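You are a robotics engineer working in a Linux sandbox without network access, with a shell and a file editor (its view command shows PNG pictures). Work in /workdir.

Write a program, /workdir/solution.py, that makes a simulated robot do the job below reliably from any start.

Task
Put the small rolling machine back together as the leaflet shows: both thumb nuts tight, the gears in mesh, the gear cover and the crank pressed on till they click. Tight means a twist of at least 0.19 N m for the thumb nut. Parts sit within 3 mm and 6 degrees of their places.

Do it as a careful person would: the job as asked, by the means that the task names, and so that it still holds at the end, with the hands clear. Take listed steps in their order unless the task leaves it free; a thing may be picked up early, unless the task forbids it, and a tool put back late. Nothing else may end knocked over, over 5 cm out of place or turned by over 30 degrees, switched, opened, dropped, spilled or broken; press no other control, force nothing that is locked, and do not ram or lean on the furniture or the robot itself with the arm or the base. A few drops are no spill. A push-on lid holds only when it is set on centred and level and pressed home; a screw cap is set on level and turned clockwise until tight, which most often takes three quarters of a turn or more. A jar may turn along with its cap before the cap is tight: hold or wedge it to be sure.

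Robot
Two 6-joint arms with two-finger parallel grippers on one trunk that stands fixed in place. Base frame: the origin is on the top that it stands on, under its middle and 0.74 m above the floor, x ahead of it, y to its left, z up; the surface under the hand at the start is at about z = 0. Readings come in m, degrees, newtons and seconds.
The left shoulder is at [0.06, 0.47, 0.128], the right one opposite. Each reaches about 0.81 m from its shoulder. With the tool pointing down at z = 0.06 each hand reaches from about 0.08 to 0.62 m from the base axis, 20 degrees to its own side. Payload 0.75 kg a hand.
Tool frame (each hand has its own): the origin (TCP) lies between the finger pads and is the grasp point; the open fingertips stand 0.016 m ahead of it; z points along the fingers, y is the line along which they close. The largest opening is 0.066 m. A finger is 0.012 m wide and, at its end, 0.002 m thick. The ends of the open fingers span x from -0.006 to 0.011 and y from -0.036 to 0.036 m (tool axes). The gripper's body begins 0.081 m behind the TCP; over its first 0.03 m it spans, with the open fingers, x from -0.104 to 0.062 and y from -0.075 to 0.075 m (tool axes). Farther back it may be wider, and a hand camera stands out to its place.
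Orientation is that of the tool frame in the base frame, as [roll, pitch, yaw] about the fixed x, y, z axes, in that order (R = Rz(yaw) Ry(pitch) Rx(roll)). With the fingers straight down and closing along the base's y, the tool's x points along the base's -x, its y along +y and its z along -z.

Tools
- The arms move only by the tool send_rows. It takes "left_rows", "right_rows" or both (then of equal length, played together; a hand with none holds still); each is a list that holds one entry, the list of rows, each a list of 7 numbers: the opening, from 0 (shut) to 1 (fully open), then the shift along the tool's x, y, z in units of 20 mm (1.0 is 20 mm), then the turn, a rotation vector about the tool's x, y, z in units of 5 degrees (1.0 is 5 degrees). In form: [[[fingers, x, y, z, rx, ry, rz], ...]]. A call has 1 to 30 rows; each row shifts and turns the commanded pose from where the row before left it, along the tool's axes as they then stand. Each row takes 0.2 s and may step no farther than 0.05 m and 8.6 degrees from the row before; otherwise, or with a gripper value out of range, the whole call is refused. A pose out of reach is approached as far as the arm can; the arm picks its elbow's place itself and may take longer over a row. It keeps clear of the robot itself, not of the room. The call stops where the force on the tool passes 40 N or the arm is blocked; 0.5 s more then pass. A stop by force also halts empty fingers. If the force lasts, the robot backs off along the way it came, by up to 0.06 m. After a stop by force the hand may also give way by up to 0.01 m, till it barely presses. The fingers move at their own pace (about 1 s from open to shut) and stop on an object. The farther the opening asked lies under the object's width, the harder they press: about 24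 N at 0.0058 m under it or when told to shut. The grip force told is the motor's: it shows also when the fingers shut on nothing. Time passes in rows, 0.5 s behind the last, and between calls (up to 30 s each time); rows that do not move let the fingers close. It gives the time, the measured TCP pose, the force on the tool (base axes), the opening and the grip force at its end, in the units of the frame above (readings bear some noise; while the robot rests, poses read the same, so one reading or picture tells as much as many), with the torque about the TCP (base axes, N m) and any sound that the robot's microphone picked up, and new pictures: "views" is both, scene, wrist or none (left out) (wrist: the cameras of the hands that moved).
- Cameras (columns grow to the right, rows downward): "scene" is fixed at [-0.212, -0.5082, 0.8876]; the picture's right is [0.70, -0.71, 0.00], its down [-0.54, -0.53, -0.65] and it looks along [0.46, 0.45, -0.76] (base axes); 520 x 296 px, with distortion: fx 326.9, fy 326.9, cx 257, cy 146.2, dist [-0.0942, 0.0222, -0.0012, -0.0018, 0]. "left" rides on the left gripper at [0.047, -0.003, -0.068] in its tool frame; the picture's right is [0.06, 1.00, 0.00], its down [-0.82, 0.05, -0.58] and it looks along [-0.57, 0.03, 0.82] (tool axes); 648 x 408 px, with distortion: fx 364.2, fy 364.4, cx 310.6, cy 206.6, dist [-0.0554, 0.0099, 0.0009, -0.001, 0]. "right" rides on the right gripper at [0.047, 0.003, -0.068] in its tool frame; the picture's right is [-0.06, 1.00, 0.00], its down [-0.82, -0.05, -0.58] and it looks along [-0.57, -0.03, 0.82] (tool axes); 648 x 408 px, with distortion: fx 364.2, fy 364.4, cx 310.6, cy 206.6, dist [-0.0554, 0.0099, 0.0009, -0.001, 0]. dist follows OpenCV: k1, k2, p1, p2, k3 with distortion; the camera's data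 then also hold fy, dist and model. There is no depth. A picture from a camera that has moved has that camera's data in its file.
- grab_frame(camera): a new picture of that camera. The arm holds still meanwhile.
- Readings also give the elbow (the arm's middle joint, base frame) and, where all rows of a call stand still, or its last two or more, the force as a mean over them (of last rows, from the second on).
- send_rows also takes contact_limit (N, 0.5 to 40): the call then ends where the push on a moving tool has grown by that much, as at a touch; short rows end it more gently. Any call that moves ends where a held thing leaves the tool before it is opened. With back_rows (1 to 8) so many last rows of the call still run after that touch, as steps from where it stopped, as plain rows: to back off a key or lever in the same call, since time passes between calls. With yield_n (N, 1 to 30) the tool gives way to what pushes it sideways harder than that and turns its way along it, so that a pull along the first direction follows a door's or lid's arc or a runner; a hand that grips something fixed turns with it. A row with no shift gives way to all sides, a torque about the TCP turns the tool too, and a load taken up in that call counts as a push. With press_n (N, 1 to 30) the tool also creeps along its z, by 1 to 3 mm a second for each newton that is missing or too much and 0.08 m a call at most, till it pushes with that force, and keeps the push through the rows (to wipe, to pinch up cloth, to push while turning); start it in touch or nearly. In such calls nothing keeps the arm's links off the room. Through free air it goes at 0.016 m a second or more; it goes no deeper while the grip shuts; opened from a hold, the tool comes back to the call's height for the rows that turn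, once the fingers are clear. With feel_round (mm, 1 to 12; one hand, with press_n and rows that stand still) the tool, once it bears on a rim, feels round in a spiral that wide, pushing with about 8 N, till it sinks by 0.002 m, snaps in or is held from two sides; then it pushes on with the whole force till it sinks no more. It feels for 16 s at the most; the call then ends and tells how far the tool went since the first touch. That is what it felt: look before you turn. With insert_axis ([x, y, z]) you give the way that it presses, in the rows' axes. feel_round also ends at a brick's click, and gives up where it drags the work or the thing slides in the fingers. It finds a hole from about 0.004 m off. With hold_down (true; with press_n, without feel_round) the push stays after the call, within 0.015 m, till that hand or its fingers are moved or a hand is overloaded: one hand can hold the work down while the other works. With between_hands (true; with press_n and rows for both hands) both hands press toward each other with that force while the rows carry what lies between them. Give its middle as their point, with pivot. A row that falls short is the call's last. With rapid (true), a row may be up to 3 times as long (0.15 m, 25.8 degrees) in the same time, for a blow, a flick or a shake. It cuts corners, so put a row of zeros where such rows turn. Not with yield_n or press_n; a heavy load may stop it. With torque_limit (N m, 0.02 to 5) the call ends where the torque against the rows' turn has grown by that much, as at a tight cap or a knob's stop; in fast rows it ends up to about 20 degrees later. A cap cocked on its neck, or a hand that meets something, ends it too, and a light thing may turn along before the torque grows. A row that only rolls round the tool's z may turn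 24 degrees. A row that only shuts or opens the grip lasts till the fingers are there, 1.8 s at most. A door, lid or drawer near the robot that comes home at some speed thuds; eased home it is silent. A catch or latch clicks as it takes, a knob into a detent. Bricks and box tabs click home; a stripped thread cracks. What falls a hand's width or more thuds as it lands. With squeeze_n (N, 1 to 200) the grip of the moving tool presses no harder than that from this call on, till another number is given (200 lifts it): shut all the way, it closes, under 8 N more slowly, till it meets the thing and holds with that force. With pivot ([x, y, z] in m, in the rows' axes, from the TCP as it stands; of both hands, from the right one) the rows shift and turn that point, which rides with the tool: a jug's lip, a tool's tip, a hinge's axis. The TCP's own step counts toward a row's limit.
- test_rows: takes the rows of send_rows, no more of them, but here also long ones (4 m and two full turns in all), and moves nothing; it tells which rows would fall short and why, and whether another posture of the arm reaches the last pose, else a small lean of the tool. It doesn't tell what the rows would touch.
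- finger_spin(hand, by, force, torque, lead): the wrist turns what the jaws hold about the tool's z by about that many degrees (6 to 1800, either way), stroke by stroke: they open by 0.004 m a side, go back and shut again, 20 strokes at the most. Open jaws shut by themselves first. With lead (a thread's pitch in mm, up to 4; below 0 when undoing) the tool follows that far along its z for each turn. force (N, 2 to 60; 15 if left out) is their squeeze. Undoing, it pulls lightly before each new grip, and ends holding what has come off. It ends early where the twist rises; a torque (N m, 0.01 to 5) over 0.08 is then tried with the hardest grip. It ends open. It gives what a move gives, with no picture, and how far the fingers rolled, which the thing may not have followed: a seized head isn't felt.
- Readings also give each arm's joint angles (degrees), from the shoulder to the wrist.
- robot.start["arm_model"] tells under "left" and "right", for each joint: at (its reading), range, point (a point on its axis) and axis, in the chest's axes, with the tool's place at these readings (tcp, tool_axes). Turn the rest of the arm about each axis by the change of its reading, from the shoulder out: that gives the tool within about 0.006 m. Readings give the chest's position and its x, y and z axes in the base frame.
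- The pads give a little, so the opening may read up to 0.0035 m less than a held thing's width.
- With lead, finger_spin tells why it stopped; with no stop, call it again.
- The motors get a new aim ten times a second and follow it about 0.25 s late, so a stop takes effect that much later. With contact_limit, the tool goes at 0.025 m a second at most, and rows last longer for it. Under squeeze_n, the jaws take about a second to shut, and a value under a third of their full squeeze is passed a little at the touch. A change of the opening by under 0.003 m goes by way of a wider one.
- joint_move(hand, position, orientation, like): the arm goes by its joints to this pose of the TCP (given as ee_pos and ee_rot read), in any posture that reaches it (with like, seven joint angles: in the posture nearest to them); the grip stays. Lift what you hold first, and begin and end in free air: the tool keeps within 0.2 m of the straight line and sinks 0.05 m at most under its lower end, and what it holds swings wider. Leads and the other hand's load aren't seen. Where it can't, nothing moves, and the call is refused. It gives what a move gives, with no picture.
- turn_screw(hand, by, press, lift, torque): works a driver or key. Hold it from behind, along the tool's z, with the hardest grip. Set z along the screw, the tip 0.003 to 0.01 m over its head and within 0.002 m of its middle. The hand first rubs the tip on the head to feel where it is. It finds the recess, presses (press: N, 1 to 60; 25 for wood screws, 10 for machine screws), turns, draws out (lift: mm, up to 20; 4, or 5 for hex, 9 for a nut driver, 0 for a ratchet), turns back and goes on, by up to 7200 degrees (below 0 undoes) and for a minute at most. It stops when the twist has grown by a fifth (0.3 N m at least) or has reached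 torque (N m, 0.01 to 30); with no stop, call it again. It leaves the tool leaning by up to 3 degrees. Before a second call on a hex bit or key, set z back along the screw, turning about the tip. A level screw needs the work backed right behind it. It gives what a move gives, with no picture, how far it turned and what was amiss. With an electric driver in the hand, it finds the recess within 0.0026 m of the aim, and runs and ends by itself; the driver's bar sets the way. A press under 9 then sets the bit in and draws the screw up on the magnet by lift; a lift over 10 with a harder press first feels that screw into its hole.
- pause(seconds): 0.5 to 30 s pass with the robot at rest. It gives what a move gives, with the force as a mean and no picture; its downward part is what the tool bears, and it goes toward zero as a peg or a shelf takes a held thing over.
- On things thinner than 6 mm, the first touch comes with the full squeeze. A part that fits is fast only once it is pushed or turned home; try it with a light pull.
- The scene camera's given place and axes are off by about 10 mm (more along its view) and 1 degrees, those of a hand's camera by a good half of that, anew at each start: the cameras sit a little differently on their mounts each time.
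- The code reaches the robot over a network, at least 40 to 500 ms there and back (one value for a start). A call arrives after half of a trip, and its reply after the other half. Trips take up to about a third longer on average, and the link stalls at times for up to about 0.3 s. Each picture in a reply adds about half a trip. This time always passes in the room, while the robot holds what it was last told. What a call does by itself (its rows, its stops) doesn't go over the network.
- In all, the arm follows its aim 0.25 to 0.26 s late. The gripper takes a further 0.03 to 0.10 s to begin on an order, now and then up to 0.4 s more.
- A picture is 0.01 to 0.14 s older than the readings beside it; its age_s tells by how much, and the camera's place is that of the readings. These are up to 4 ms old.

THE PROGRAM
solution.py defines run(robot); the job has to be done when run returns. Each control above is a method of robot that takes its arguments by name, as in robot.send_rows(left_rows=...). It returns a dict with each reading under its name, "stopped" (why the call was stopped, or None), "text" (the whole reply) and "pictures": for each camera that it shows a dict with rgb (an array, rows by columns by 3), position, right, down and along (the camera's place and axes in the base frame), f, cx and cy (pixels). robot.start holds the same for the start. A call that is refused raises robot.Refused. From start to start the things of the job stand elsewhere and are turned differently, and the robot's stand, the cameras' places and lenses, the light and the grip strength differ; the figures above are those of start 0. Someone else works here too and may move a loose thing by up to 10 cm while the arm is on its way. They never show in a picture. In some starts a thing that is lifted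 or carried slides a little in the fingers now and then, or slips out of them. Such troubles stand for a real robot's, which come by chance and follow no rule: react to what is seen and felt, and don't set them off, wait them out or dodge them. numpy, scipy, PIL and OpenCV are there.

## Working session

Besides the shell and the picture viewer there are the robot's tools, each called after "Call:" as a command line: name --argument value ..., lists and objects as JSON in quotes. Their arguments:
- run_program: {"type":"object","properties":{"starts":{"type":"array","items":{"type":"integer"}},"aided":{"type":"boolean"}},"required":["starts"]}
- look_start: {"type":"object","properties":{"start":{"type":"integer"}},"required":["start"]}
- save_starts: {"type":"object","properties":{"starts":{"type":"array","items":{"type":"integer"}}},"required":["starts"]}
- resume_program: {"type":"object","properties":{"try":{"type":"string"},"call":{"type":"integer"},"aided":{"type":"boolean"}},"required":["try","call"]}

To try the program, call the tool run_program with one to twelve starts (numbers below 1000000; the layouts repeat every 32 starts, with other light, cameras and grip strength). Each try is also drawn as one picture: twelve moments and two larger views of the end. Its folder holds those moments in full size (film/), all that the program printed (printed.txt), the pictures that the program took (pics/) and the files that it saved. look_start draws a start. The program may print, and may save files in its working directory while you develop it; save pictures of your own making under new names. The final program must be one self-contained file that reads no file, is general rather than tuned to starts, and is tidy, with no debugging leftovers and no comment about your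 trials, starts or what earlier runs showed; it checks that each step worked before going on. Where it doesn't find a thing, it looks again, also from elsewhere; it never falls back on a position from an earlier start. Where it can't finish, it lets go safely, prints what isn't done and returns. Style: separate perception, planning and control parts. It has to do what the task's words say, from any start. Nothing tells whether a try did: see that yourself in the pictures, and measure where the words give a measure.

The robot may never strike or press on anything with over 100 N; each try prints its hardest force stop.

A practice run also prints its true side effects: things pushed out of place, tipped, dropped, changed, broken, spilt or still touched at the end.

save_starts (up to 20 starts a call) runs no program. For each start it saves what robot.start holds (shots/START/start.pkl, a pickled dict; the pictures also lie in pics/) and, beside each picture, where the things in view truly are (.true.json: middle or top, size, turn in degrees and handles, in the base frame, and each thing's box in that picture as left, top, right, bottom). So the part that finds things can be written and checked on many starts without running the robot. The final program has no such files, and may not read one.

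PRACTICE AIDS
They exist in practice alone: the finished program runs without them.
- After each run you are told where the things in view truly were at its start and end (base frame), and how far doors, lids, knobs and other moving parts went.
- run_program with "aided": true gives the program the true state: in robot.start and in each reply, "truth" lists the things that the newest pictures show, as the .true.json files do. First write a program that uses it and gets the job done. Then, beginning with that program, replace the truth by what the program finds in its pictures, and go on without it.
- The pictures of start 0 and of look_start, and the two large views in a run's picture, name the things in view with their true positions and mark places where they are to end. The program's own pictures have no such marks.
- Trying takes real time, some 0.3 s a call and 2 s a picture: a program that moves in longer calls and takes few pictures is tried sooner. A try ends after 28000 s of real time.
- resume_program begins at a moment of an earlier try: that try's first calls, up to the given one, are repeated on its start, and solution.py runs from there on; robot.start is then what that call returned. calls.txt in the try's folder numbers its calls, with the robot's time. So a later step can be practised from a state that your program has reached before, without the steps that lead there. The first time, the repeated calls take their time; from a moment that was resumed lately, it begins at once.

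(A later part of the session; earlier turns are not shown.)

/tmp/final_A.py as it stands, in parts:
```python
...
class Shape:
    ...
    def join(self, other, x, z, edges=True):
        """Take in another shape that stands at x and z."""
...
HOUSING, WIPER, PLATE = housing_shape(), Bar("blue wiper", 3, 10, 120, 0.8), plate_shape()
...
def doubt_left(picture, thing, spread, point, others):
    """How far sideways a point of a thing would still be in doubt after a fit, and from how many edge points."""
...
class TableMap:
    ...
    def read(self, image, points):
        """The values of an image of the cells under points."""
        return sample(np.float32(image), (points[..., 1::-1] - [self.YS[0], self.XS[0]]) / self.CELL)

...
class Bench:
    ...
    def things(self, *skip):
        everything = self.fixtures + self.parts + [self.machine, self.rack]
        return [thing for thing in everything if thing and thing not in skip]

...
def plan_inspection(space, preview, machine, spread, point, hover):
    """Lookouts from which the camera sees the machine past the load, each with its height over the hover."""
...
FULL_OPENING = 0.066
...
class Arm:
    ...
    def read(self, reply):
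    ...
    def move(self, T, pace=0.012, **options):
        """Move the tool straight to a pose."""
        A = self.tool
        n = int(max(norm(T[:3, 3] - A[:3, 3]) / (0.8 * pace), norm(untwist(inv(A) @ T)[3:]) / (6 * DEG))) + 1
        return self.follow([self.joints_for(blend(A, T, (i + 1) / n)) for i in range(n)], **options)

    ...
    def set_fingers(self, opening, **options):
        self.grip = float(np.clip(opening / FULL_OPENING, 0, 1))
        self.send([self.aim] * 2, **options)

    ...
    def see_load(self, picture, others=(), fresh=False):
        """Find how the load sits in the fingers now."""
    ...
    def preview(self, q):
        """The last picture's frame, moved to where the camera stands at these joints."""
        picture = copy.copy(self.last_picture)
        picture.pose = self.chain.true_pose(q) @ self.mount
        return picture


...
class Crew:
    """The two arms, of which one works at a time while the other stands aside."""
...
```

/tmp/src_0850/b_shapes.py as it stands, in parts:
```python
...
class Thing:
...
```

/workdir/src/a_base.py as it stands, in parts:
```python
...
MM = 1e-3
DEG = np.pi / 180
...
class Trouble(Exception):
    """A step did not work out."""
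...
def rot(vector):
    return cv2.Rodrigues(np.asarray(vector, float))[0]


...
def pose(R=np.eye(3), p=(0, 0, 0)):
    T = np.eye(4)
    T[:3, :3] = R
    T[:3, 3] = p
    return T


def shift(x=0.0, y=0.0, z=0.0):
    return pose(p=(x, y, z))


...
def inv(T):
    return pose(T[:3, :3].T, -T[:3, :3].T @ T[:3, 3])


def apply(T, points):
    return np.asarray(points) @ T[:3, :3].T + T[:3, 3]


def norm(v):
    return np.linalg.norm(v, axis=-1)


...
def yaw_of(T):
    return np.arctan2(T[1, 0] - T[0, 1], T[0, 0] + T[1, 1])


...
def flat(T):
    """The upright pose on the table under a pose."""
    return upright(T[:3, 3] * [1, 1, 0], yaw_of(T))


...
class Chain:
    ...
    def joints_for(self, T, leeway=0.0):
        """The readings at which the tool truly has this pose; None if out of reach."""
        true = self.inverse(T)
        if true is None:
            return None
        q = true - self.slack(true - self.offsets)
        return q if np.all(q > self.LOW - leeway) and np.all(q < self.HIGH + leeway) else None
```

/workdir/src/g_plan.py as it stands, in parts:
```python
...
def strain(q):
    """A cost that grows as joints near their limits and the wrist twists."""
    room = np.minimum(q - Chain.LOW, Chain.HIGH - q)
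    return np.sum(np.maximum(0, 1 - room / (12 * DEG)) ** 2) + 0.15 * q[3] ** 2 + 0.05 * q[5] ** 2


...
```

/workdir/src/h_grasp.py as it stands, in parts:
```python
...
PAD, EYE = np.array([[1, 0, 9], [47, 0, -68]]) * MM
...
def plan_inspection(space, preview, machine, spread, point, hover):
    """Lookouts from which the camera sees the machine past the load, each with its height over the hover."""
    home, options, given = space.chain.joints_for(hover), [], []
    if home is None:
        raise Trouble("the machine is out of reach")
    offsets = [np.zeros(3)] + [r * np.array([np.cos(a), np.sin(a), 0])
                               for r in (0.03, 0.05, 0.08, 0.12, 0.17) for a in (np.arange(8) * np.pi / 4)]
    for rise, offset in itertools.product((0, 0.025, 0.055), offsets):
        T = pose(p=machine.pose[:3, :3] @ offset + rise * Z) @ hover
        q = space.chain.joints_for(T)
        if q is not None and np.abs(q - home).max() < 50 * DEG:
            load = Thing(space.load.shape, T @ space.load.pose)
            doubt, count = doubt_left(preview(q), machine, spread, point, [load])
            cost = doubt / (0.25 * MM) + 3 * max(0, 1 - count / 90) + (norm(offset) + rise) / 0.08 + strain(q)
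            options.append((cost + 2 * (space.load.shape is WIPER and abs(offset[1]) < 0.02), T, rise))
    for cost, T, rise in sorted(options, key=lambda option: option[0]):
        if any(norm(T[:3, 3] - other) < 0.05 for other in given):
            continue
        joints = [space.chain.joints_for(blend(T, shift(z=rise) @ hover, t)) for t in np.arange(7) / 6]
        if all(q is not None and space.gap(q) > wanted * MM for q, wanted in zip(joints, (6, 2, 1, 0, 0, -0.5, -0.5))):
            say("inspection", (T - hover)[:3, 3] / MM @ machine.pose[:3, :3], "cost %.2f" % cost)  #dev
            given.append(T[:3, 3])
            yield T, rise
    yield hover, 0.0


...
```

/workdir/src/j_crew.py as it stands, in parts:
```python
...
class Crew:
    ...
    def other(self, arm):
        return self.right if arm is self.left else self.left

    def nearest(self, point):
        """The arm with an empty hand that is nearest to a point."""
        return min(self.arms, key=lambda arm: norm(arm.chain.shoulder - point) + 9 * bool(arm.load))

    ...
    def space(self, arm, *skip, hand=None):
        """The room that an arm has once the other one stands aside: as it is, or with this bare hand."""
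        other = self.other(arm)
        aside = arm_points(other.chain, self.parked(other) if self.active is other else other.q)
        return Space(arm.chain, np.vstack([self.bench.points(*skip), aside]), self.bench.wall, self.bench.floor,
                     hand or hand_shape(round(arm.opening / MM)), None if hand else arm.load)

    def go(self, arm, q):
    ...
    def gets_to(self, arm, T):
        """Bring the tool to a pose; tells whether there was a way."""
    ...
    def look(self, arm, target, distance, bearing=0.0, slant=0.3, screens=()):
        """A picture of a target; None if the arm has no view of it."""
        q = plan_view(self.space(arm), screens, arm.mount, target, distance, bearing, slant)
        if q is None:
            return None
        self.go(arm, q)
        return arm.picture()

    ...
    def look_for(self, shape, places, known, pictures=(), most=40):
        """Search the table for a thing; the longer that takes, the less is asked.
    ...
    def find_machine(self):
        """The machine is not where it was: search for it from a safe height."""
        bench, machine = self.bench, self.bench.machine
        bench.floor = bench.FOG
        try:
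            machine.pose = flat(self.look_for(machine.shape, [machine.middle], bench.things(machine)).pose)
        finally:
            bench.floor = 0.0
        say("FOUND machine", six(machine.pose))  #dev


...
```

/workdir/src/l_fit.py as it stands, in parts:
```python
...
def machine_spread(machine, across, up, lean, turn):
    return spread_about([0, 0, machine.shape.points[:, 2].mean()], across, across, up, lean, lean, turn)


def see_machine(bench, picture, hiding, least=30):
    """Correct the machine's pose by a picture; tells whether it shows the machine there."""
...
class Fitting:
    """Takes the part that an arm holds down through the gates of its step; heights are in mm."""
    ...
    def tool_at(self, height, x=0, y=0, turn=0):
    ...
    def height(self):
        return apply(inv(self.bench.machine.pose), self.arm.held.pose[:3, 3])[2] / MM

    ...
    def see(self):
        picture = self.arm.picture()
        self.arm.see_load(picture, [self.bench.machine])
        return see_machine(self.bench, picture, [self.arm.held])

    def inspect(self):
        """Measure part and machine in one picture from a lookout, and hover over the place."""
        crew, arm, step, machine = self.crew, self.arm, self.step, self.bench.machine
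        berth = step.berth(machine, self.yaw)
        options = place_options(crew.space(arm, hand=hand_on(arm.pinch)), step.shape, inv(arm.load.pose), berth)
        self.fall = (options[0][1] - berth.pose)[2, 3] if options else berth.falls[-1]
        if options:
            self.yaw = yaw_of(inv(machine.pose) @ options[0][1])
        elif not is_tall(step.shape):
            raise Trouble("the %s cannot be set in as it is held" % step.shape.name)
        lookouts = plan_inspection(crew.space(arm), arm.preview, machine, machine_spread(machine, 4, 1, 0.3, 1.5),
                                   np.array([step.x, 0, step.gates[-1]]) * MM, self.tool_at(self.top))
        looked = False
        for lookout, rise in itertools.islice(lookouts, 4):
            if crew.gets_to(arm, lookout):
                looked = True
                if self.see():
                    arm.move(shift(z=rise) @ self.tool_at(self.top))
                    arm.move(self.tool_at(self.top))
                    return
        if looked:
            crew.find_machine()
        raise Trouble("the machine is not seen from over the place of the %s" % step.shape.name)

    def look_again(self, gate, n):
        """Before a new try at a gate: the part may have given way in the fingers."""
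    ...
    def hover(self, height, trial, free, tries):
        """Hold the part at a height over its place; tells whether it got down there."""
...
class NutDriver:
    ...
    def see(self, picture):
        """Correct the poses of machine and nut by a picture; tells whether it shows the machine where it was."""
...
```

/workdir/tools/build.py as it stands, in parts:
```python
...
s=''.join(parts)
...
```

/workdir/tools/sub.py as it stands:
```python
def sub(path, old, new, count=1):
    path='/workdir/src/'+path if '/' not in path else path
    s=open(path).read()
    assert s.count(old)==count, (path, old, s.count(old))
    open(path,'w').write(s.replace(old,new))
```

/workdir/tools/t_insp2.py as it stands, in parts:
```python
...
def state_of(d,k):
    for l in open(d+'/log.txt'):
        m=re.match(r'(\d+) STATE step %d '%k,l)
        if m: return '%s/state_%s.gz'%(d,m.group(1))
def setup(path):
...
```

```bash
cd /workdir; rm -rf /tmp/src_A; cp -r src /tmp/src_A; cat > /tmp/ed.py <<'E'
exec(open('tools/sub.py').read())
sub('h_grasp.py','''    for rise, offset in itertools.product((0, 0.025, 0.055), offsets):
        T = pose(p=machine.pose[:3, :3] @ offset + rise * Z) @ hover
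        q = space.chain.joints_for(T)
        if q is not None and np.abs(q - home).max() < 50 * DEG:
            load = Thing(space.load.shape, T @ space.load.pose)
            doubt, count = doubt_left(preview(q), machine, spread, point, [load])
            cost = doubt / (0.25 * MM) + 3 * max(0, 1 - count / 90) + (norm(offset) + rise) / 0.08 + strain(q)
            options.append((cost + 2 * (space.load.shape is WIPER and abs(offset[1]) < 0.02), T, rise))
    for cost, T, rise in sorted(options, key=lambda option: option[0]):
        if any(norm(T[:3, 3] - other) < 0.05 for other in given):
            continue
''','''    turns = np.array([0, 45, -45, 70, -70, 90, -90] if space.load.shape is PLATE else [0]) * DEG
    for turn, rise, offset in itertools.product(turns, (0, 0.025, 0.055), offsets):
        T = pose(rot(turn * Z) @ hover[:3, :3], hover[:3, 3] + machine.pose[:3, :3] @ offset + rise * Z)
        q = space.chain.joints_for(T)
        if q is not None and np.abs(q - home).max() < 50 * DEG + abs(turn) and (rise or not turn):
            load = Thing(space.load.shape, T @ space.load.pose)
            doubt, count = doubt_left(preview(q), machine, spread, point, [load])
            cost = doubt / (0.25 * MM) + 3 * max(0, 1 - count / 90) + (norm(offset) + rise) / 0.08 + strain(q)
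            cost += 0.4 * abs(turn) + 2 * (space.load.shape is WIPER and abs(offset[1]) < 0.02)
            options.append((cost, T, rise))
    for cost, T, rise in sorted(options, key=lambda option: option[0]):
        if any(norm(apply(T, EYE) - other) < 0.05 for other in given):
            continue
''')
sub('h_grasp.py','''            say("inspection", (T - hover)[:3, 3] / MM @ machine.pose[:3, :3], "cost %.2f" % cost)  #dev
            given.append(T[:3, 3])
''','''            say("inspection", (T - hover)[:3, 3] / MM @ machine.pose[:3, :3], round(yaw_of(T @ inv(hover)) / DEG), "cost %.2f" % cost)  #dev
            given.append(apply(T, EYE))
''')
sub('j_crew.py','''        """The machine is not where it was: search for it from a safe height."""
        bench, machine = self.bench, self.bench.machine
        bench.floor = bench.FOG
        try:
            machine.pose = flat(self.look_for(machine.shape, [machine.middle], bench.things(machine)).pose)
        finally:
            bench.floor = 0.0
        say("FOUND machine", six(machine.pose))  #dev
''','''        """The machine was not seen: look at its place from a safe height, and search the table if it is not there."""
        bench, machine = self.bench, self.bench.machine
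        bench.floor = bench.FOG
        try:
            if not self.sees_machine():
                found = flat(self.look_for(machine.shape, [machine.middle], bench.things(machine)).pose)
                # Its two ends look much alike, and a push does not turn it end for end.
                machine.pose = found @ pose(rot(np.pi * Z * (found[:3, 0] @ machine.pose[:3, 0] < 0)))
                self.sees_machine()
        finally:
            bench.floor = 0.0
        say("FOUND machine", six(machine.pose))  #dev

    def sees_machine(self):
        """Correct the machine's pose by looks with an empty hand; tells whether one shows it there."""
        middle = self.bench.machine.middle
        arm = self.nearest(middle)
        arm.set_fingers(FULL_OPENING)
        pictures = (self.look(arm, middle, 0.3, bearing, 0.5) for bearing in (0, 1.2, -1.2))
        return any(picture and see_machine(self.bench, picture, []) for picture in pictures)
''')
sub('l_fit.py','''        looked = False
        for lookout, rise in itertools.islice(lookouts, 4):
            if crew.gets_to(arm, lookout):
                looked = True
                if self.see():
                    arm.move(shift(z=rise) @ self.tool_at(self.top))
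                    arm.move(self.tool_at(self.top))
                    return
        if looked:
            crew.find_machine()
        raise Trouble("the machine is not seen from over the place of the %s" % step.shape.name)
''','''        for lookout, rise in itertools.islice(lookouts, 4):
            if crew.gets_to(arm, lookout) and self.see():
                arm.move(shift(z=rise) @ self.tool_at(self.top))
                break
        else:
            before = machine.pose
            crew.find_machine()
            if norm((machine.pose - before)[:3, 3]) > 0.01:
                raise Trouble("the machine has moved")
            crew.go(arm, arm.joints_for(shift(z=0.02) @ self.tool_at(self.top)))
        arm.move(self.tool_at(self.top))
''')
E
python /tmp/ed.py; cat tools/sub.py; grep -n "def flat" -A5 src/a_base.py; grep -n "def middle" -B2 -A5 src/b_shapes.py; sed -n 1,100p src/g_plan.py
```

```text
def sub(path, old, new, count=1):
    path='/workdir/src/'+path if '/' not in path else path
    s=open(path).read()
    assert s.count(old)==count, (path, old, s.count(old))
    open(path,'w').write(s.replace(old,new))
94:def flat(T):
95-    """The upright pose on the table under a pose."""
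96-    return upright(T[:3, 3] * [1, 1, 0], yaw_of(T))
97-
98-
99-def yaw_to(v):
200-
201-    @property
202:    def middle(self):
203-        return apply(self.pose, self.shape.bounds.mean(0))
204-
205-    @property
206-    def skin(self):
207-        return apply(self.pose, self.shape.skin)


# ---------------------------------------------------------------------------
# Planning: free room, routes and views
# ---------------------------------------------------------------------------

DOWN = np.diag([-1.0, 1.0, -1.0])


def tool_frame(p, yaw, tilt=0.0):
    """A tool with level closing line; a tilt above 0 makes its camera look down more steeply."""
    return pose(rot(yaw * Z) @ DOWN @ rot(tilt * Y), p)


class Space:
    """The room that is free for an arm with a given hand and load."""

    FAR = 0.025

    def __init__(self, chain, points, wall, floor, hand, load):
        self.chain, self.hand, self.load = chain, hand, load
        self.points, self.wall, self.floor = points, wall, floor
        self.tree = cKDTree(points)

    def with_hand(self, hand):
        """The same room for a bare hand of another shape."""
        space = copy.copy(self)
        space.hand, space.load = hand, None
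        return space

    def body_gap(self, q):
        """The robot keeps its hand off its own body by the joints' readings, not by where the hand truly is."""
        T, gap = self.chain.forward(q), np.inf
        for body, foot in ((MAST, 0 * Z), (TURRET, self.chain.shoulder * [1, 1, 0])):
            if norm((T[:3, 3] - foot)[:2]) < 0.21 + body.bounds[1, 1]:
                gap = min(gap, self.hand.distance(apply(inv(T), body.skin + foot)).min(),
                          body.distance(apply(T, self.hand.corners) - foot).min())
        return gap

    def hand_gap(self, T):
        """The least distance of the hand and its load from the things."""
        gap = self.FAR
        for shape, place in [(self.hand, T)] + ([(self.load.shape, T @ self.load.pose)] if self.load else []):
            low, high = shape.bounds + [[-self.FAR], [self.FAR]]
            offsets = self.points - apply(place, (low + high) / 2)
            local = offsets[np.einsum("nk,nk->n", offsets, offsets) < norm(high - low) ** 2 / 4] @ place[:3, :3]
            local = local[np.all(np.abs(local) < (high - low) / 2, 1)] + (low + high) / 2
            if len(local):
                gap = min(gap, shape.distance(local).min())
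        return gap

    def line_gap(self, a, b):
        """The least distance of a line from the things."""
        return self.tree.query(np.linspace(a, b, int(norm(b - a) / 0.015) + 2), distance_upper_bound=0.08)[0].min()

    def gap(self, q, table=True):
        """The least distance of arm, hand and load from things, wall and table."""
        T, axes, joints = self.chain.links(q + self.chain.slack(q))
        corners = apply(T, self.hand.corners)
        body = corners[self.hand.corners[:, 2] < -0.015]
        if self.load:
            corners = np.vstack([corners, apply(T @ self.load.pose, self.load.shape.corners)])
        shoulder, _, elbow, wrist = joints[:4]
        crook = shoulder + rot(-0.195 * axes[1]) @ (elbow - shoulder)
        gaps = [self.hand_gap(T), (corners if table else body)[:, 2].min() - self.floor,
                self.body_gap(q) - 5 * MM, self.wall - corners[:, 1].max(),
                self.wall - max(crook[1] + 0.005 + 0.045 * abs(axes[1, 1]), wrist[1] + 0.03)]
        for a, b, radius in ((shoulder, crook, 0.035), (crook, elbow, 0.035), (elbow, wrist, 0.035)):
            gaps.append(self.line_gap(a, b) - radius)
        return min(gaps)

    def sweep_is_free(self, a, b, margin, ends):
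        """Whether a move by the joints keeps the margin; near the route's ends less will do."""
        n = int(travel(a, b) / 0.02) + 2
        for i in np.argsort(np.arange(1, n + 1) * 0.618 % 1):
            q = a + (b - a) * (i + 1) / n
            wanted = min([margin] + [gap - MM + 6 * margin * travel(q, end) for end, gap in ends])
            if self.gap(q) < wanted:
                return False
        return True

    def is_free_above(self, q, rise):
        """Whether the hand can rise straight up by so much and stay about as clear of things as it is."""
        T, least = self.chain.true_pose(q), self.gap(q) - MM
        column = [self.chain.joints_for(shift(z=height) @ T) for height in np.linspace(rise, 0, 6, endpoint=False)]
        return all(joints is not None and self.gap(joints) > least for joints in column)

    def ways_out(self, q):
        """(cost, waypoints) of moves that lift the hand out from among the things."""
        T = self.chain.true_pose(q)
        inward = unit((self.chain.shoulder - T[:3, 3]) * [1, 1, 0])
        first = self.chain.joints_for(shift(z=0.03) @ T)
        ways = [(0.0, [q])]
        for rise, back in itertools.product((0.03, 0.08, 0.14, 0.22), (0.0, 0.06, -0.06)):
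            top = self.chain.joints_for(pose(p=rise * Z + back * inward) @ T)
            if top is not None and np.abs(top - q).max() < 80 * DEG:
                ways.append((rise + abs(back), [q, top] if first is None or rise < 0.05 else [q, first, top]))
        return ways

    def route(self, start, goal, margin):
```

```bash
cd /workdir; cat > /tmp/ed.py <<'E'
exec(open('tools/sub.py').read())
sub('j_crew.py','''        """Correct the machine's pose by looks with an empty hand; tells whether one shows it there."""
        middle = self.bench.machine.middle
        arm = self.nearest(middle)
        arm.set_fingers(FULL_OPENING)
        pictures = (self.look(arm, middle, 0.3, bearing, 0.5) for bearing in (0, 1.2, -1.2))
        return any(picture and see_machine(self.bench, picture, []) for picture in pictures)
''','''        """Correct the machine's pose by looks from afar, an empty hand first; tells whether one shows it there."""
        middle = self.bench.machine.middle
        first = self.nearest(middle)
        for arm, bearing in itertools.product((first, self.other(first)), (0, 1.2, -1.2)):
            if not arm.load:
                arm.set_fingers(FULL_OPENING)
            picture = self.look(arm, middle, 0.3, bearing, 0.5)
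            if picture and see_machine(self.bench, picture, [arm.held] if arm.load else []):
                return True
        return False
''')
E
python /tmp/ed.py; cat x/drop.py; cat tools/build.py; cat tools/sm.py; cat > tools/t_insp4.py <<'E'
src=open('/workdir/tools/t_insp2.py').read().split("if __name__")[0];exec(src)
for d in sys.argv[1:]:
    def say(*a): pass
    job,arm,step,F,g=setup(state_of('/workdir/runs/'+d,6));machine=job.bench.machine;t=time.time();out=[]
    def say(*a): out.append('%s %s %s'%(np.round(a[1]).astype(int),a[2],a[3][5:]))
    list(itertools.islice(plan_inspection(job.crew.space(arm),arm.preview,machine,machine_spread(machine,4,1,.3,1.5),np.array([0,0,140])*MM,F.tool_at(F.top)),4))
    print(d,arm.side[0],'%.1fs'%(time.time()-t),' | '.join(out),flush=True)
E
python tools/t_insp4.py 040_start32 050_start15 053_start14 054_start68 054_start33 055_start86 055_start66 055_start82 055_start34 055_start37
```

```text
# forced slips while a part is carried
import zlib
def forced(robot,steps,count,salt):
    rng=np.random.default_rng(zlib.crc32(repr((robot.start['left_joint angles'],robot.start['right_joint angles'],salt)).encode()))
    return {int(k):rng.uniform(.1,.9) for k in rng.choice(steps,count,replace=False)}
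DROPS={};JOB=[None]
_go=Crew.go
def go(s,arm,q):
    if arm.load and JOB[0].done in DROPS:
        f=DROPS.pop(JOB[0].done)
        if s.active is s.other(arm): s.park(s.active)
        s.active=arm;space=s.space(arm);route=space.route(arm.q,q,14*MM) or space.route(arm.q,q,5*MM)
        path=np.array([arm.q]+list(route));d=np.r_[0,np.cumsum([travel(a,b) for a,b in zip(path,path[1:])])]
        at=lambda t: np.array([np.interp(t*d[-1],d,path[:,j]) for j in range(6)])
        arm.follow([at(t) for t in np.linspace(0,f,8)[1:]]);load=arm.load;arm.load=None
        arm.grip=(arm.opening+6*MM)/FULL_OPENING;arm.follow([at(t) for t in np.linspace(f,min(f+.08,1),3)[1:]])
        arm.set_fingers(0);part=Thing(load.shape,arm.tool@load.pose);say('FORCED','%.2f'%f,part.middle/MM);arm.aim_known=False
        raise Dropped(part)
    return _go(s,arm,q)
Crew.go=go
class Enough(BaseException): pass
_do=Job.do
def do(s,step):
    if s.done>=STOP: raise Enough()
    return _do(s,step)
Job.do=do
def run(robot):
    if RESUME:
        job,n,truth=load(RESUME,Tap(robot));TAP[0].n=n
        for a in job.crew.arms: a.read(robot.start)
    else: job=Job(Tap(robot))
    JOB[0]=job;DROPS.update(forced(robot,*PLAN));say('PLAN',DROPS)
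    try:
        job.assemble() if RESUME else job.run()
        say('RESULT done')
    except Enough: say('RESULT enough')
    except Exception:
        say('RESULT failed at',job.done,short_trace());keep(job,'failed')
    try: job.stand_clear()
    except Exception: say('CLEAR',short_trace())
    finish()
RESUME=None
PLAN=(range(7,15),2,2);STOP=15
import sys,glob
parts=[open(f).read() for f in sorted(glob.glob('/workdir/src/*.py'))]
s=''.join(parts)
if len(sys.argv)==1: s=''.join(l for l in s.splitlines(True) if not l.rstrip().endswith('#dev'))
for extra in sys.argv[1:]: s+='\n\n'+open(f'/workdir/x/{extra}.py').read()
compile(s,'solution.py','exec');open('/workdir/solution.py','w').write(s);print(len(s.splitlines()),'lines')
# compact summary of runs: sm.py 034
import re,sys,glob
def note(w):
    t=' '.join(w[2:]);m=re.search(r"\('(.*?)'\) @ (\w+):\d+ < (\w+)",t)
    return ('SB ' if w[2]=='setback' else '')+m[1][:42]+' '+m[2]+'<'+m[3] if m else w[2]
for d in sorted(glob.glob('/workdir/runs/%s*'%sys.argv[1])):
    out=[];pe={};st=0
    for l in open(d+'/log.txt'):
        w=l.split()
        if len(w)<2: continue
        def flush():
            global st
            if pe: out.append('p'+','.join('%s:%d'%kv for kv in pe.items() if kv[1]>1)) if max(pe.values())>1 else None;pe.clear()
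            if st: out.append('s%d'%st);st=0
        if w[1]=='STATE' and w[2]=='step': flush();out.append('|'+w[3])
        elif w[1]=='PECK': pe[w[2]]=pe.get(w[2],0)+1
        elif w[1]=='stroke' and w[2]!='plans': st+=1
        elif w[1]=='pick': flush();out.append(w[2][0].upper()+('' if w[w.index('tilt')+1] in('0','-0') else w[w.index('tilt')+1]))
        elif w[1]=='put': out.append('put'+w[w.index('lean')+1])
        elif w[1]=='EXAMINED': out.append('ex'+re.findall(r'\d\.\d\d',l)[0])
        elif w[1] in('FORCED','MISSING','DROPPED','FOUND','CLEAR','NOTE'): flush();out.append(w[1]+'@'+w[0] if w[1]!='NOTE' else '<'+note(w)+'>@'+w[0])
        elif w[1]=='CHECK':
            n=[float(x) for x in re.findall(r'-?\d+\.\d*',l)]
            if n[0]<.6 or abs(n[3])>1.5: flush();out.append('chk(%.2f,%.1f)'%(n[0],n[3]))
        elif w[1]=='#' and ('stopped' in l or 'leant' in l or 'thud' in l or 'reach' in l) and 'torque grew' not in l: flush();out.append('#'+('thud' if 'thud' in l else 'leant' if 'leant' in l else 'reach' if 'reach' in l else 'stop')+'@'+w[0])
        elif w[1]=='RESULT': flush();out.append('=> '+' '.join(w[2:])[:200])
        elif w[1]=='END': out.append(' '.join([w[0]]+w[2:]))
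    out=[o for i,o in enumerate(out) if not(i and o[:5]=='#reac' and out[i-1][:5]=='#reac')]
    o2=[]
    for o in out:
        k=o.rsplit('@',1)[0]
        if o2 and o2[-1][0]==k and '@' in o: o2[-1][2]+=1
        else: o2.append([k,o,1])
    out=[o+('x%d'%n if n>1 else '') for k,o,n in o2]
    print(d.split('/')[-1],' '.join(out))
040_start32 l 0.5s [-57 -57   0] 0 4.95 | [-120    0   25] -70 5.78 | [-85 -85  55] 0 6.72 | [-170    0   25] -70 7.11
050_start15 l 0.8s [-57  57   0] 0 4.52 | [-85  85  55] 0 6.20 | [  0 170  25] -45 7.29 | [-170    0   55] 70 7.98
053_start14 r 0.3s [-57  57   0] 0 7.29 | [   0 -170    0] 0 7.63 | [-85 -85   0] 0 8.14 | [  0 -50   0] 0 9.33
054_start68 l 0.7s [-85 -85  25] -45 4.97 | [-57  57   0] 0 5.06 | [-170    0   55] -70 6.31 | [120 120  25] -45 7.97
054_start33 r 0.3s [57 57  0] 0 4.64 | [ 57 -57   0] 0 4.93 | [170   0  25] -70 6.00 | [ 120 -120    0] 0 7.22
055_start86 r 0.4s [-57 -57   0] 0 4.67 | [-57  57   0] 0 4.97 | [  0 170   0] 0 8.70 | [-120 -120    0] 0 9.35
055_start66 l 0.8s [-57  57   0] 0 3.26 | [ 0  0 25] 90 3.84 | [-57 -57   0] 0 4.25 | [ 0  0 25] -90 4.44
055_start82 l 0.5s [-57  57   0] 0 3.19 | [-57 -57   0] 0 4.23 | [  0 120  25] -45 4.48 | [-120    0   55] 70 4.86
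055_start34 l 0.8s [-57  57   0] 0 3.17 | [-57 -57   0] 0 4.31 | [  0 120  25] -45 5.33 | [-85 -85  55] -45 5.95
055_start37 l 0.8s [-57 -57   0] 0 3.33 | [-57  57   0] 0 4.02 | [ 0  0 25] -90 5.32 | [-170    0   25] -90 5.93
```

```bash
cd /workdir; cat > /tmp/ed.py <<'E'
exec(open('tools/sub.py').read())
sub('h_grasp.py',''' + abs(turn) and (rise or not turn):''',''' + abs(turn):''')
E
python /tmp/ed.py; python tools/t_insp4.py 040_start32 050_start15 053_start14 054_start68 054_start33 055_start86 055_start66 055_start82 055_start34 055_start37
```

```text
040_start32 l 0.6s [0 0 0] -90 2.75 | [ 0 80  0] -90 4.58 | [-57 -57   0] 0 4.95 | [-120    0   25] -70 5.78
050_start15 l 1.0s [0 0 0] 90 2.49 | [0 0 0] -90 3.00 | [-57  57   0] 0 4.52 | [ 0 80  0] -90 5.01
053_start14 r 0.3s [   0 -120    0] -90 4.84 | [-85 -85   0] -70 6.10 | [-120    0    0] -90 6.78 | [-57 -57   0] -45 7.14
054_start68 l 1.0s [0 0 0] -90 2.61 | [0 0 0] 70 3.14 | [-85 -85  25] -45 4.97 | [-57  57   0] 0 5.06
054_start33 r 0.4s [57 57  0] 0 4.64 | [ 57 -57   0] 0 4.93 | [170   0  25] -70 6.00 | [ 120 -120    0] 0 7.22
055_start86 r 0.4s [-57 -57   0] 0 4.67 | [-57  57   0] 0 4.97 | [-170    0    0] -70 4.99 | [  0 120   0] -90 6.77
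055_start66 l 1.0s [0 0 0] 90 2.59 | [0 0 0] -90 2.64 | [-57  57   0] 0 3.26 | [-57 -57   0] 0 4.25
055_start82 l 0.7s [0 0 0] -90 2.55 | [0 0 0] 90 2.70 | [-57  57   0] 0 3.19 | [-57 -57   0] 0 4.23
055_start34 l 1.1s [0 0 0] 90 2.63 | [0 0 0] -90 2.79 | [-57  57   0] 0 3.17 | [-57 -57   0] 0 4.31
055_start37 l 1.0s [0 0 0] -90 2.57 | [0 0 0] 90 2.59 | [-57 -57   0] 0 3.33 | [-57  57   0] 0 4.02
```

```bash
cd /workdir; cat > x/blind.py <<'E'
# forced blindness at the lookouts (after drop.py)
PLAN=(range(7,15),0,2);STOP=8
BL=dict(mode=None,left=4,search=1)
_see=Fitting.see
def see(s):
    if BL['mode'] is None:
        BL['mode']=zlib.crc32(repr(TAP[0].start['left_joint angles']).encode())%4;say('NOTE mode%d'%BL['mode'])
    if JOB[0].done=={0:-1,1:6,2:5,3:7}[BL['mode']] and BL['left']>0 and sys._getframe(1).f_code.co_name=='inspect':
        BL['left']-=1;s.arm.see_load(s.arm.picture(),[s.bench.machine]);say('NOTE blind');return False
    return _see(s)
Fitting.see=see
_sm=Crew.sees_machine
def sees_machine(s):
    if BL['mode'] in(2,3) and BL['search']>0: BL['search']-=1;say('NOTE search');return False
    return _sm(s)
Crew.sees_machine=sees_machine
E
python tools/build.py pk dev drop blind
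```

```text
3300 lines
```

Call:
run_program --starts '[96,46,15,14,20,1,13,68]' --aided true

```text
start 96: the program ran to its end; ended at 950 s after 464 calls; force stops 0; side effects: none; picture: runs/058_start96/film.png
truly, at the start (base frame, m): end housing middle [0.145, 0.175, 0.078], turned 84.0 degrees; long roller middle [0.32, 0.36, 0.093], turned -96.0 degrees; short roller middle [0.314, 0.301, 0.085], turned -96.0 degrees; side plate middle [0.29, -0.109, 0.015], turned -80.0 degrees; blue wiper middle [0.25, 0.367, 0.066], turned -96.0 degrees; spacer tube middle [0.308, 0.241, 0.075], turned -96.0 degrees; nylon bush middle [0.212, 0.051, 0.007], turned -7.0 degrees; brass gear middle [0.234, 0.14, 0.005], turned -57.0 degrees; blue wiper middle [0.244, 0.307, 0.066], turned -96.0 degrees; spacer tube middle [0.238, 0.248, 0.075], turned -96.0 degrees; nylon bush middle [0.132, -0.183, 0.007], turned 45.0 degrees; brass gear middle [0.404, 0.074, 0.005], turned 48.0 degrees; thumb nut middle [0.283, 0.043, 0.009], turned -78.0 degrees; thumb nut middle [0.364, 0.006, 0.009], turned -44.0 degrees; gear cover middle [0.096, -0.286, 0.013], turned -27.0 degrees; crank middle [0.407, 0.241, 0.018], turned -120.0 degrees
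truly, at the end (base frame, m): end housing middle [0.145, 0.175, 0.078], turned 84.0 degrees; long roller middle [0.146, 0.188, 0.099], turned -141.0 degrees; short roller middle [0.144, 0.163, 0.091], turned -156.0 degrees; side plate middle [0.144, 0.175, 0.139], turned -96.0 degrees; blue wiper middle [0.142, 0.144, 0.074], turned 84.0 degrees; spacer tube middle [0.15, 0.229, 0.081], turned -145.0 degrees; nylon bush middle [0.146, 0.188, 0.143], turned -26.0 degrees; brass gear middle [0.234, 0.14, 0.005], turned -57.0 degrees; blue wiper middle [0.148, 0.208, 0.074], turned 84.0 degrees; spacer tube middle [0.139, 0.122, 0.081], turned -156.0 degrees; nylon bush middle [0.132, -0.183, 0.007], turned 45.0 degrees; brass gear middle [0.404, 0.074, 0.005], turned 48.0 degrees; thumb nut middle [0.283, 0.043, 0.009], turned -78.0 degrees; thumb nut middle [0.364, 0.006, 0.009], turned -44.0 degrees; gear cover middle [0.096, -0.286, 0.013], turned -27.0 degrees; crank middle [0.407, 0.241, 0.018], turned -120.0 degrees

start 46: the program ran to its end; ended at 758 s after 449 calls; force stops 0; side effects: none; picture: runs/058_start46/film.png
truly, at the start (base frame, m): end housing middle [0.258, 0.059, 0.078], turned 38.0 degrees; long roller middle [0.189, 0.36, 0.093], turned -53.0 degrees; short roller middle [0.225, 0.312, 0.085], turned -53.0 degrees; side plate middle [0.429, -0.061, 0.015], turned -86.0 degrees; blue wiper middle [0.133, 0.317, 0.066], turned -53.0 degrees; spacer tube middle [0.262, 0.264, 0.075], turned -53.0 degrees; nylon bush middle [0.34, -0.276, 0.007], turned -47.0 degrees; brass gear middle [0.375, 0.114, 0.005], turned 1.0 degrees; blue wiper middle [0.17, 0.27, 0.066], turned -53.0 degrees; spacer tube middle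 [0.206, 0.222, 0.075], turned -53.0 degrees; nylon bush middle [0.107, 0.004, 0.007], turned -59.0 degrees; brass gear middle [0.369, 0.29, 0.005], turned -53.0 degrees; thumb nut middle [0.355, -0.101, 0.009], turned 95.0 degrees; thumb nut middle [0.284, -0.102, 0.009], turned 44.0 degrees; gear cover middle [0.301, -0.191, 0.013], turned 140.0 degrees; crank middle [0.439, 0.202, 0.018], turned 149.0 degrees
truly, at the end (base frame, m): end housing middle [0.258, 0.059, 0.078], turned 38.0 degrees; long roller middle [0.268, 0.067, 0.099], turned -127.0 degrees; short roller middle [0.247, 0.051, 0.091], turned -158.0 degrees; side plate middle [0.258, 0.059, 0.139], turned 38.0 degrees; blue wiper middle [0.283, 0.078, 0.074], turned 38.0 degrees; spacer tube middle [0.301, 0.091, 0.081], turned -142.0 degrees; nylon bush middle [0.34, -0.276, 0.007], turned -47.0 degrees; brass gear middle [0.375, 0.114, 0.005], turned 1.0 degrees; blue wiper middle [0.232, 0.039, 0.074], turned -143.0 degrees; spacer tube middle [0.215, 0.026, 0.081], turned -128.0 degrees; nylon bush middle [0.268, 0.067, 0.143], turned -9.0 degrees; brass gear middle [0.369, 0.29, 0.005], turned -53.0 degrees; thumb nut middle [0.355, -0.101, 0.009], turned 95.0 degrees; thumb nut middle [0.284, -0.102, 0.009], turned 44.0 degrees; gear cover middle [0.301, -0.191, 0.013], turned 140.0 degrees; crank middle [0.439, 0.202, 0.018], turned 149.0 degrees

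start 15: the program ran to its end; ended at 608 s after 370 calls; force stops 0; side effects: none; picture: runs/058_start15/film.png
truly, at the start (base frame, m): end housing middle [0.111, 0.175, 0.078], turned -152.0 degrees; long roller middle [0.381, 0.298, 0.093], turned -87.0 degrees; short roller middle [0.384, 0.238, 0.085], turned -87.0 degrees; side plate middle [0.302, -0.094, 0.015], turned -85.0 degrees; blue wiper middle [0.311, 0.295, 0.066], turned -87.0 degrees; spacer tube middle [0.387, 0.178, 0.075], turned -87.0 degrees; nylon bush middle [0.285, 0.099, 0.007], turned -2.0 degrees; brass gear middle [0.125, -0.1, 0.005], turned 8.0 degrees; blue wiper middle [0.314, 0.235, 0.066], turned -87.0 degrees; spacer tube middle [0.317, 0.175, 0.075], turned -87.0 degrees; nylon bush middle [0.058, -0.103, 0.007], turned 118.0 degrees; brass gear middle [0.385, 0.021, 0.005], turned -26.0 degrees; thumb nut middle [0.086, -0.206, 0.009], turned -40.0 degrees; thumb nut middle [0.22, 0.143, 0.009], turned 79.0 degrees; gear cover middle [0.294, -0.287, 0.013], turned -17.0 degrees; crank middle [0.238, 0.386, 0.018], turned 40.0 degrees
truly, at the end (base frame, m): end housing middle [0.111, 0.175, 0.078], turned -152.0 degrees; long roller middle [0.099, 0.168, 0.099], turned 163.0 degrees; short roller middle [0.123, 0.181, 0.091], turned 132.0 degrees; side plate middle [0.111, 0.175, 0.139], turned -151.0 degrees; blue wiper middle [0.083, 0.159, 0.074], turned -152.0 degrees; spacer tube middle [0.063, 0.149, 0.081], turned 166.0 degrees; nylon bush middle [0.099, 0.168, 0.143], turned -45.0 degrees; brass gear middle [0.125, -0.1, 0.005], turned 8.0 degrees; blue wiper middle [0.139, 0.19, 0.074], turned 28.0 degrees; spacer tube middle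 [0.158, 0.201, 0.081], turned 177.0 degrees; nylon bush middle [0.058, -0.103, 0.007], turned 118.0 degrees; brass gear middle [0.385, 0.021, 0.005], turned -26.0 degrees; thumb nut middle [0.086, -0.206, 0.009], turned -40.0 degrees; thumb nut middle [0.22, 0.143, 0.009], turned 79.0 degrees; gear cover middle [0.294, -0.287, 0.013], turned -17.0 degrees; clear barrel middle [0.29, -0.51, 0.056], turned -90.0 degrees

start 14: the program ran to its end; ended at 828 s after 464 calls; force stops 0; side effects: none; picture: runs/058_start14/film.png
truly, at the start (base frame, m): end housing middle [0.258, 0.059, 0.078], turned 38.0 degrees; long roller middle [0.189, 0.36, 0.093], turned -53.0 degrees; short roller middle [0.225, 0.312, 0.085], turned -53.0 degrees; side plate middle [0.429, -0.061, 0.015], turned -86.0 degrees; blue wiper middle [0.133, 0.317, 0.066], turned -53.0 degrees; spacer tube middle [0.262, 0.264, 0.075], turned -53.0 degrees; nylon bush middle [0.34, -0.276, 0.007], turned -47.0 degrees; brass gear middle [0.375, 0.114, 0.005], turned 1.0 degrees; blue wiper middle [0.17, 0.27, 0.066], turned -53.0 degrees; spacer tube middle [0.206, 0.222, 0.075], turned -53.0 degrees; nylon bush middle [0.107, 0.004, 0.007], turned -59.0 degrees; brass gear middle [0.369, 0.29, 0.005], turned -53.0 degrees; thumb nut middle [0.355, -0.101, 0.009], turned 95.0 degrees; thumb nut middle [0.284, -0.102, 0.009], turned 44.0 degrees; gear cover middle [0.301, -0.191, 0.013], turned 140.0 degrees; crank middle [0.439, 0.202, 0.018], turned 149.0 degrees
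truly, at the end (base frame, m): end housing middle [0.258, 0.058, 0.078], turned 38.0 degrees; long roller middle [0.268, 0.066, 0.099], turned -127.0 degrees; short roller middle [0.247, 0.051, 0.091], turned -157.0 degrees; side plate middle [0.258, 0.058, 0.139], turned 37.0 degrees; blue wiper middle [0.283, 0.078, 0.074], turned 37.0 degrees; spacer tube middle [0.3, 0.091, 0.081], turned -142.0 degrees; nylon bush middle [0.34, -0.276, 0.007], turned -47.0 degrees; brass gear middle [0.375, 0.114, 0.005], turned 1.0 degrees; nylon bush middle [0.268, 0.066, 0.143], turned -127.0 degrees; brass gear middle [0.369, 0.29, 0.005], turned -53.0 degrees; thumb nut middle [0.355, -0.101, 0.009], turned 95.0 degrees; thumb nut middle [0.284, -0.102, 0.009], turned 44.0 degrees; gear cover middle [0.301, -0.191, 0.013], turned 140.0 degrees; crank middle [0.439, 0.202, 0.018], turned 149.0 degrees; clear barrel middle [0.34, -0.46, 0.056], turned -90.0 degrees; knurled head middle [0.33, -0.38, 0.011], turned -90.0 degrees

start 20: the program ran to its end; ended at 801 s after 470 calls; force stops 0; side effects: none; picture: runs/058_start20/film.png
truly, at the start (base frame, m): end housing middle [0.251, 0.093, 0.078], turned 74.0 degrees; long roller middle [0.3, 0.366, 0.093], turned -100.0 degrees; short roller middle [0.289, 0.307, 0.085], turned -100.0 degrees; side plate middle [0.356, -0.09, 0.015], turned -87.0 degrees; blue wiper middle [0.231, 0.379, 0.066], turned -100.0 degrees; spacer tube middle [0.279, 0.248, 0.075], turned -100.0 degrees; brass gear middle [0.352, 0.047, 0.005], turned -109.0 degrees; blue wiper middle [0.22, 0.32, 0.066], turned -100.0 degrees; spacer tube middle [0.21, 0.261, 0.075], turned -100.0 degrees; nylon bush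 middle [0.297, -0.168, 0.007], turned -75.0 degrees; brass gear middle [0.449, -0.208, 0.005], turned -58.0 degrees; thumb nut middle [0.194, -0.153, 0.009], turned 117.0 degrees; thumb nut middle [0.169, -0.337, 0.009], turned 39.0 degrees; gear cover middle [0.19, -0.253, 0.013], turned -152.0 degrees; crank middle [0.4, 0.442, 0.018], turned -165.0 degrees; clear barrel middle [0.29, -0.51, 0.056], turned -90.0 degrees
truly, at the end (base frame, m): end housing middle [0.251, 0.092, 0.078], turned 74.0 degrees; long roller middle [0.255, 0.105, 0.099], turned -171.0 degrees; short roller middle [0.248, 0.08, 0.091], turned 178.0 degrees; side plate middle [0.251, 0.093, 0.139], turned 74.0 degrees; blue wiper middle [0.242, 0.062, 0.074], turned 74.0 degrees; spacer tube middle [0.236, 0.04, 0.081], turned -147.0 degrees; nylon bush middle [0.255, 0.105, 0.143], turned -1.0 degrees; brass gear middle [0.352, 0.047, 0.005], turned -109.0 degrees; blue wiper middle [0.26, 0.123, 0.074], turned 74.0 degrees; spacer tube middle [0.266, 0.144, 0.081], turned -167.0 degrees; nylon bush middle [0.297, -0.168, 0.007], turned -75.0 degrees; brass gear middle [0.449, -0.208, 0.005], turned -58.0 degrees; thumb nut middle [0.194, -0.153, 0.009], turned 117.0 degrees; thumb nut middle [0.169, -0.337, 0.009], turned 39.0 degrees; gear cover middle [0.19, -0.253, 0.013], turned -152.0 degrees; crank middle [0.4, 0.442, 0.018], turned -165.0 degrees

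start 1: the program ran to its end; ended at 891 s after 563 calls; force stops 0; side effects: none; picture: runs/058_start1/film.png
truly, at the start (base frame, m): end housing middle [0.266, 0.06, 0.078], turned -100.0 degrees; long roller middle [0.276, 0.415, 0.093], turned -71.0 degrees; short roller middle [0.296, 0.358, 0.085], turned -71.0 degrees; side plate middle [0.318, -0.108, 0.015], turned -107.0 degrees; blue wiper middle [0.21, 0.392, 0.066], turned -71.0 degrees; spacer tube middle [0.315, 0.301, 0.075], turned -71.0 degrees; nylon bush middle [0.217, -0.067, 0.007], turned 115.0 degrees; brass gear middle [0.324, 0.184, 0.005], turned -103.0 degrees; blue wiper middle [0.229, 0.336, 0.066], turned -71.0 degrees; spacer tube middle [0.249, 0.279, 0.075], turned -71.0 degrees; nylon bush middle [0.156, 0.069, 0.007], turned -66.0 degrees; brass gear middle [0.405, 0.031, 0.005], turned 25.0 degrees; thumb nut middle [0.254, -0.319, 0.009], turned -103.0 degrees; thumb nut middle [0.274, 0.181, 0.009], turned 83.0 degrees; gear cover middle [0.312, -0.245, 0.013], turned -74.0 degrees; crank middle [0.401, 0.221, 0.018], turned 95.0 degrees
truly, at the end (base frame, m): end housing middle [0.266, 0.061, 0.078], turned -100.0 degrees; long roller middle [0.264, 0.048, 0.099], turned -130.0 degrees; short roller middle [0.268, 0.073, 0.091], turned -146.0 degrees; side plate middle [0.266, 0.061, 0.139], turned -100.0 degrees; blue wiper middle [0.272, 0.092, 0.074], turned -100.0 degrees; spacer tube middle [0.256, 0.008, 0.081], turned -141.0 degrees; nylon bush middle [0.217, -0.067, 0.007], turned 115.0 degrees; blue wiper middle [0.26, 0.03, 0.074], turned -100.0 degrees; spacer tube middle [0.276, 0.114, 0.081], turned -94.0 degrees; nylon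 bush middle [0.264, 0.048, 0.143], turned -91.0 degrees; brass gear middle [0.405, 0.031, 0.005], turned 25.0 degrees; thumb nut middle [0.254, -0.319, 0.009], turned -103.0 degrees; thumb nut middle [0.274, 0.181, 0.009], turned 83.0 degrees; gear cover middle [0.312, -0.245, 0.013], turned -74.0 degrees; crank middle [0.401, 0.221, 0.018], turned 95.0 degrees; clear barrel middle [0.29, -0.51, 0.056], turned -90.0 degrees

start 13: the program ran to its end; ended at 688 s after 437 calls; force stops 0; side effects: none; picture: runs/058_start13/film.png
truly, at the start (base frame, m): end housing middle [0.312, 0.095, 0.078], turned 80.0 degrees; long roller middle [0.342, 0.385, 0.093], turned -72.0 degrees; short roller middle [0.36, 0.328, 0.085], turned -72.0 degrees; side plate middle [0.399, -0.061, 0.015], turned -88.0 degrees; blue wiper middle [0.275, 0.363, 0.066], turned -72.0 degrees; spacer tube middle [0.379, 0.271, 0.075], turned -72.0 degrees; nylon bush middle [0.447, -0.234, 0.007], turned -174.0 degrees; brass gear middle [0.226, 0.16, 0.005], turned -43.0 degrees; blue wiper middle [0.294, 0.306, 0.066], turned -72.0 degrees; spacer tube middle [0.313, 0.249, 0.075], turned -72.0 degrees; nylon bush middle [0.389, 0.084, 0.007], turned -80.0 degrees; brass gear middle [0.139, 0.076, 0.005], turned 92.0 degrees; thumb nut middle [0.221, -0.041, 0.009], turned -130.0 degrees; thumb nut middle [0.439, -0.155, 0.009], turned -178.0 degrees; gear cover middle [0.221, -0.27, 0.013], turned 170.0 degrees; crank middle [0.208, 0.056, 0.018], turned -103.0 degrees
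truly, at the end (base frame, m): end housing middle [0.312, 0.095, 0.078], turned 80.0 degrees; long roller middle [0.314, 0.108, 0.099], turned -100.0 degrees; short roller middle [0.309, 0.082, 0.091], turned -177.0 degrees; side plate middle [0.312, 0.094, 0.139], turned 80.0 degrees; blue wiper middle [0.317, 0.127, 0.074], turned 80.0 degrees; spacer tube middle [0.321, 0.148, 0.081], turned -143.0 degrees; nylon bush middle [0.447, -0.234, 0.007], turned -174.0 degrees; brass gear middle [0.226, 0.16, 0.005], turned -43.0 degrees; blue wiper middle [0.306, 0.063, 0.074], turned -101.0 degrees; spacer tube middle [0.302, 0.042, 0.081], turned -132.0 degrees; nylon bush middle [0.314, 0.108, 0.143], turned 2.0 degrees; brass gear middle [0.139, 0.076, 0.005], turned 92.0 degrees; thumb nut middle [0.221, -0.041, 0.009], turned -130.0 degrees; thumb nut middle [0.439, -0.155, 0.009], turned -178.0 degrees; gear cover middle [0.221, -0.27, 0.013], turned 170.0 degrees; crank middle [0.208, 0.056, 0.018], turned -103.0 degrees

start 68: the program ran to its end; ended at 672 s after 388 calls; force stops 0; side effects: none; picture: runs/058_start68/film.png
truly, at the start (base frame, m): end housing middle [0.235, 0.121, 0.078], turned 15.0 degrees; long roller middle [0.41, 0.357, 0.093], turned -97.0 degrees; short roller middle [0.403, 0.297, 0.085], turned -97.0 degrees; side plate middle [0.367, -0.053, 0.015], turned -90.0 degrees; blue wiper middle [0.341, 0.366, 0.066], turned -97.0 degrees; spacer tube middle [0.395, 0.238, 0.075], turned -97.0 degrees; nylon bush middle [0.218, 0.328, 0.007], turned -42.0 degrees; brass gear middle [0.297, -0.235, 0.005], turned -161.0 degrees; blue wiper middle [0.333, 0.306, 0.066], turned -97.0 degrees; spacer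 tube middle [0.326, 0.247, 0.075], turned -97.0 degrees; nylon bush middle [0.264, 0.03, 0.007], turned -103.0 degrees; brass gear middle [0.236, -0.02, 0.005], turned -22.0 degrees; thumb nut middle [0.123, -0.302, 0.009], turned -95.0 degrees; thumb nut middle [0.417, -0.278, 0.009], turned 151.0 degrees; gear cover middle [0.272, -0.104, 0.013], turned 145.0 degrees; crank middle [0.395, 0.078, 0.018], turned 45.0 degrees
truly, at the end (base frame, m): end housing middle [0.235, 0.121, 0.078], turned 15.0 degrees; long roller middle [0.247, 0.125, 0.099], turned -91.0 degrees; short roller middle [0.222, 0.118, 0.091], turned -61.0 degrees; side plate middle [0.235, 0.122, 0.139], turned 15.0 degrees; blue wiper middle [0.266, 0.13, 0.074], turned 16.0 degrees; spacer tube middle [0.286, 0.136, 0.081], turned -59.0 degrees; nylon bush middle [0.247, 0.125, 0.143], turned -148.0 degrees; brass gear middle [0.297, -0.235, 0.005], turned -161.0 degrees; blue wiper middle [0.204, 0.112, 0.074], turned -163.0 degrees; spacer tube middle [0.182, 0.107, 0.081], turned -48.0 degrees; nylon bush middle [0.264, 0.03, 0.007], turned -103.0 degrees; brass gear middle [0.236, -0.02, 0.005], turned -22.0 degrees; thumb nut middle [0.123, -0.302, 0.009], turned -95.0 degrees; thumb nut middle [0.417, -0.278, 0.009], turned 151.0 degrees; gear cover middle [0.272, -0.104, 0.013], turned 145.0 degrees; crank middle [0.395, 0.078, 0.018], turned 45.0 degrees
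```

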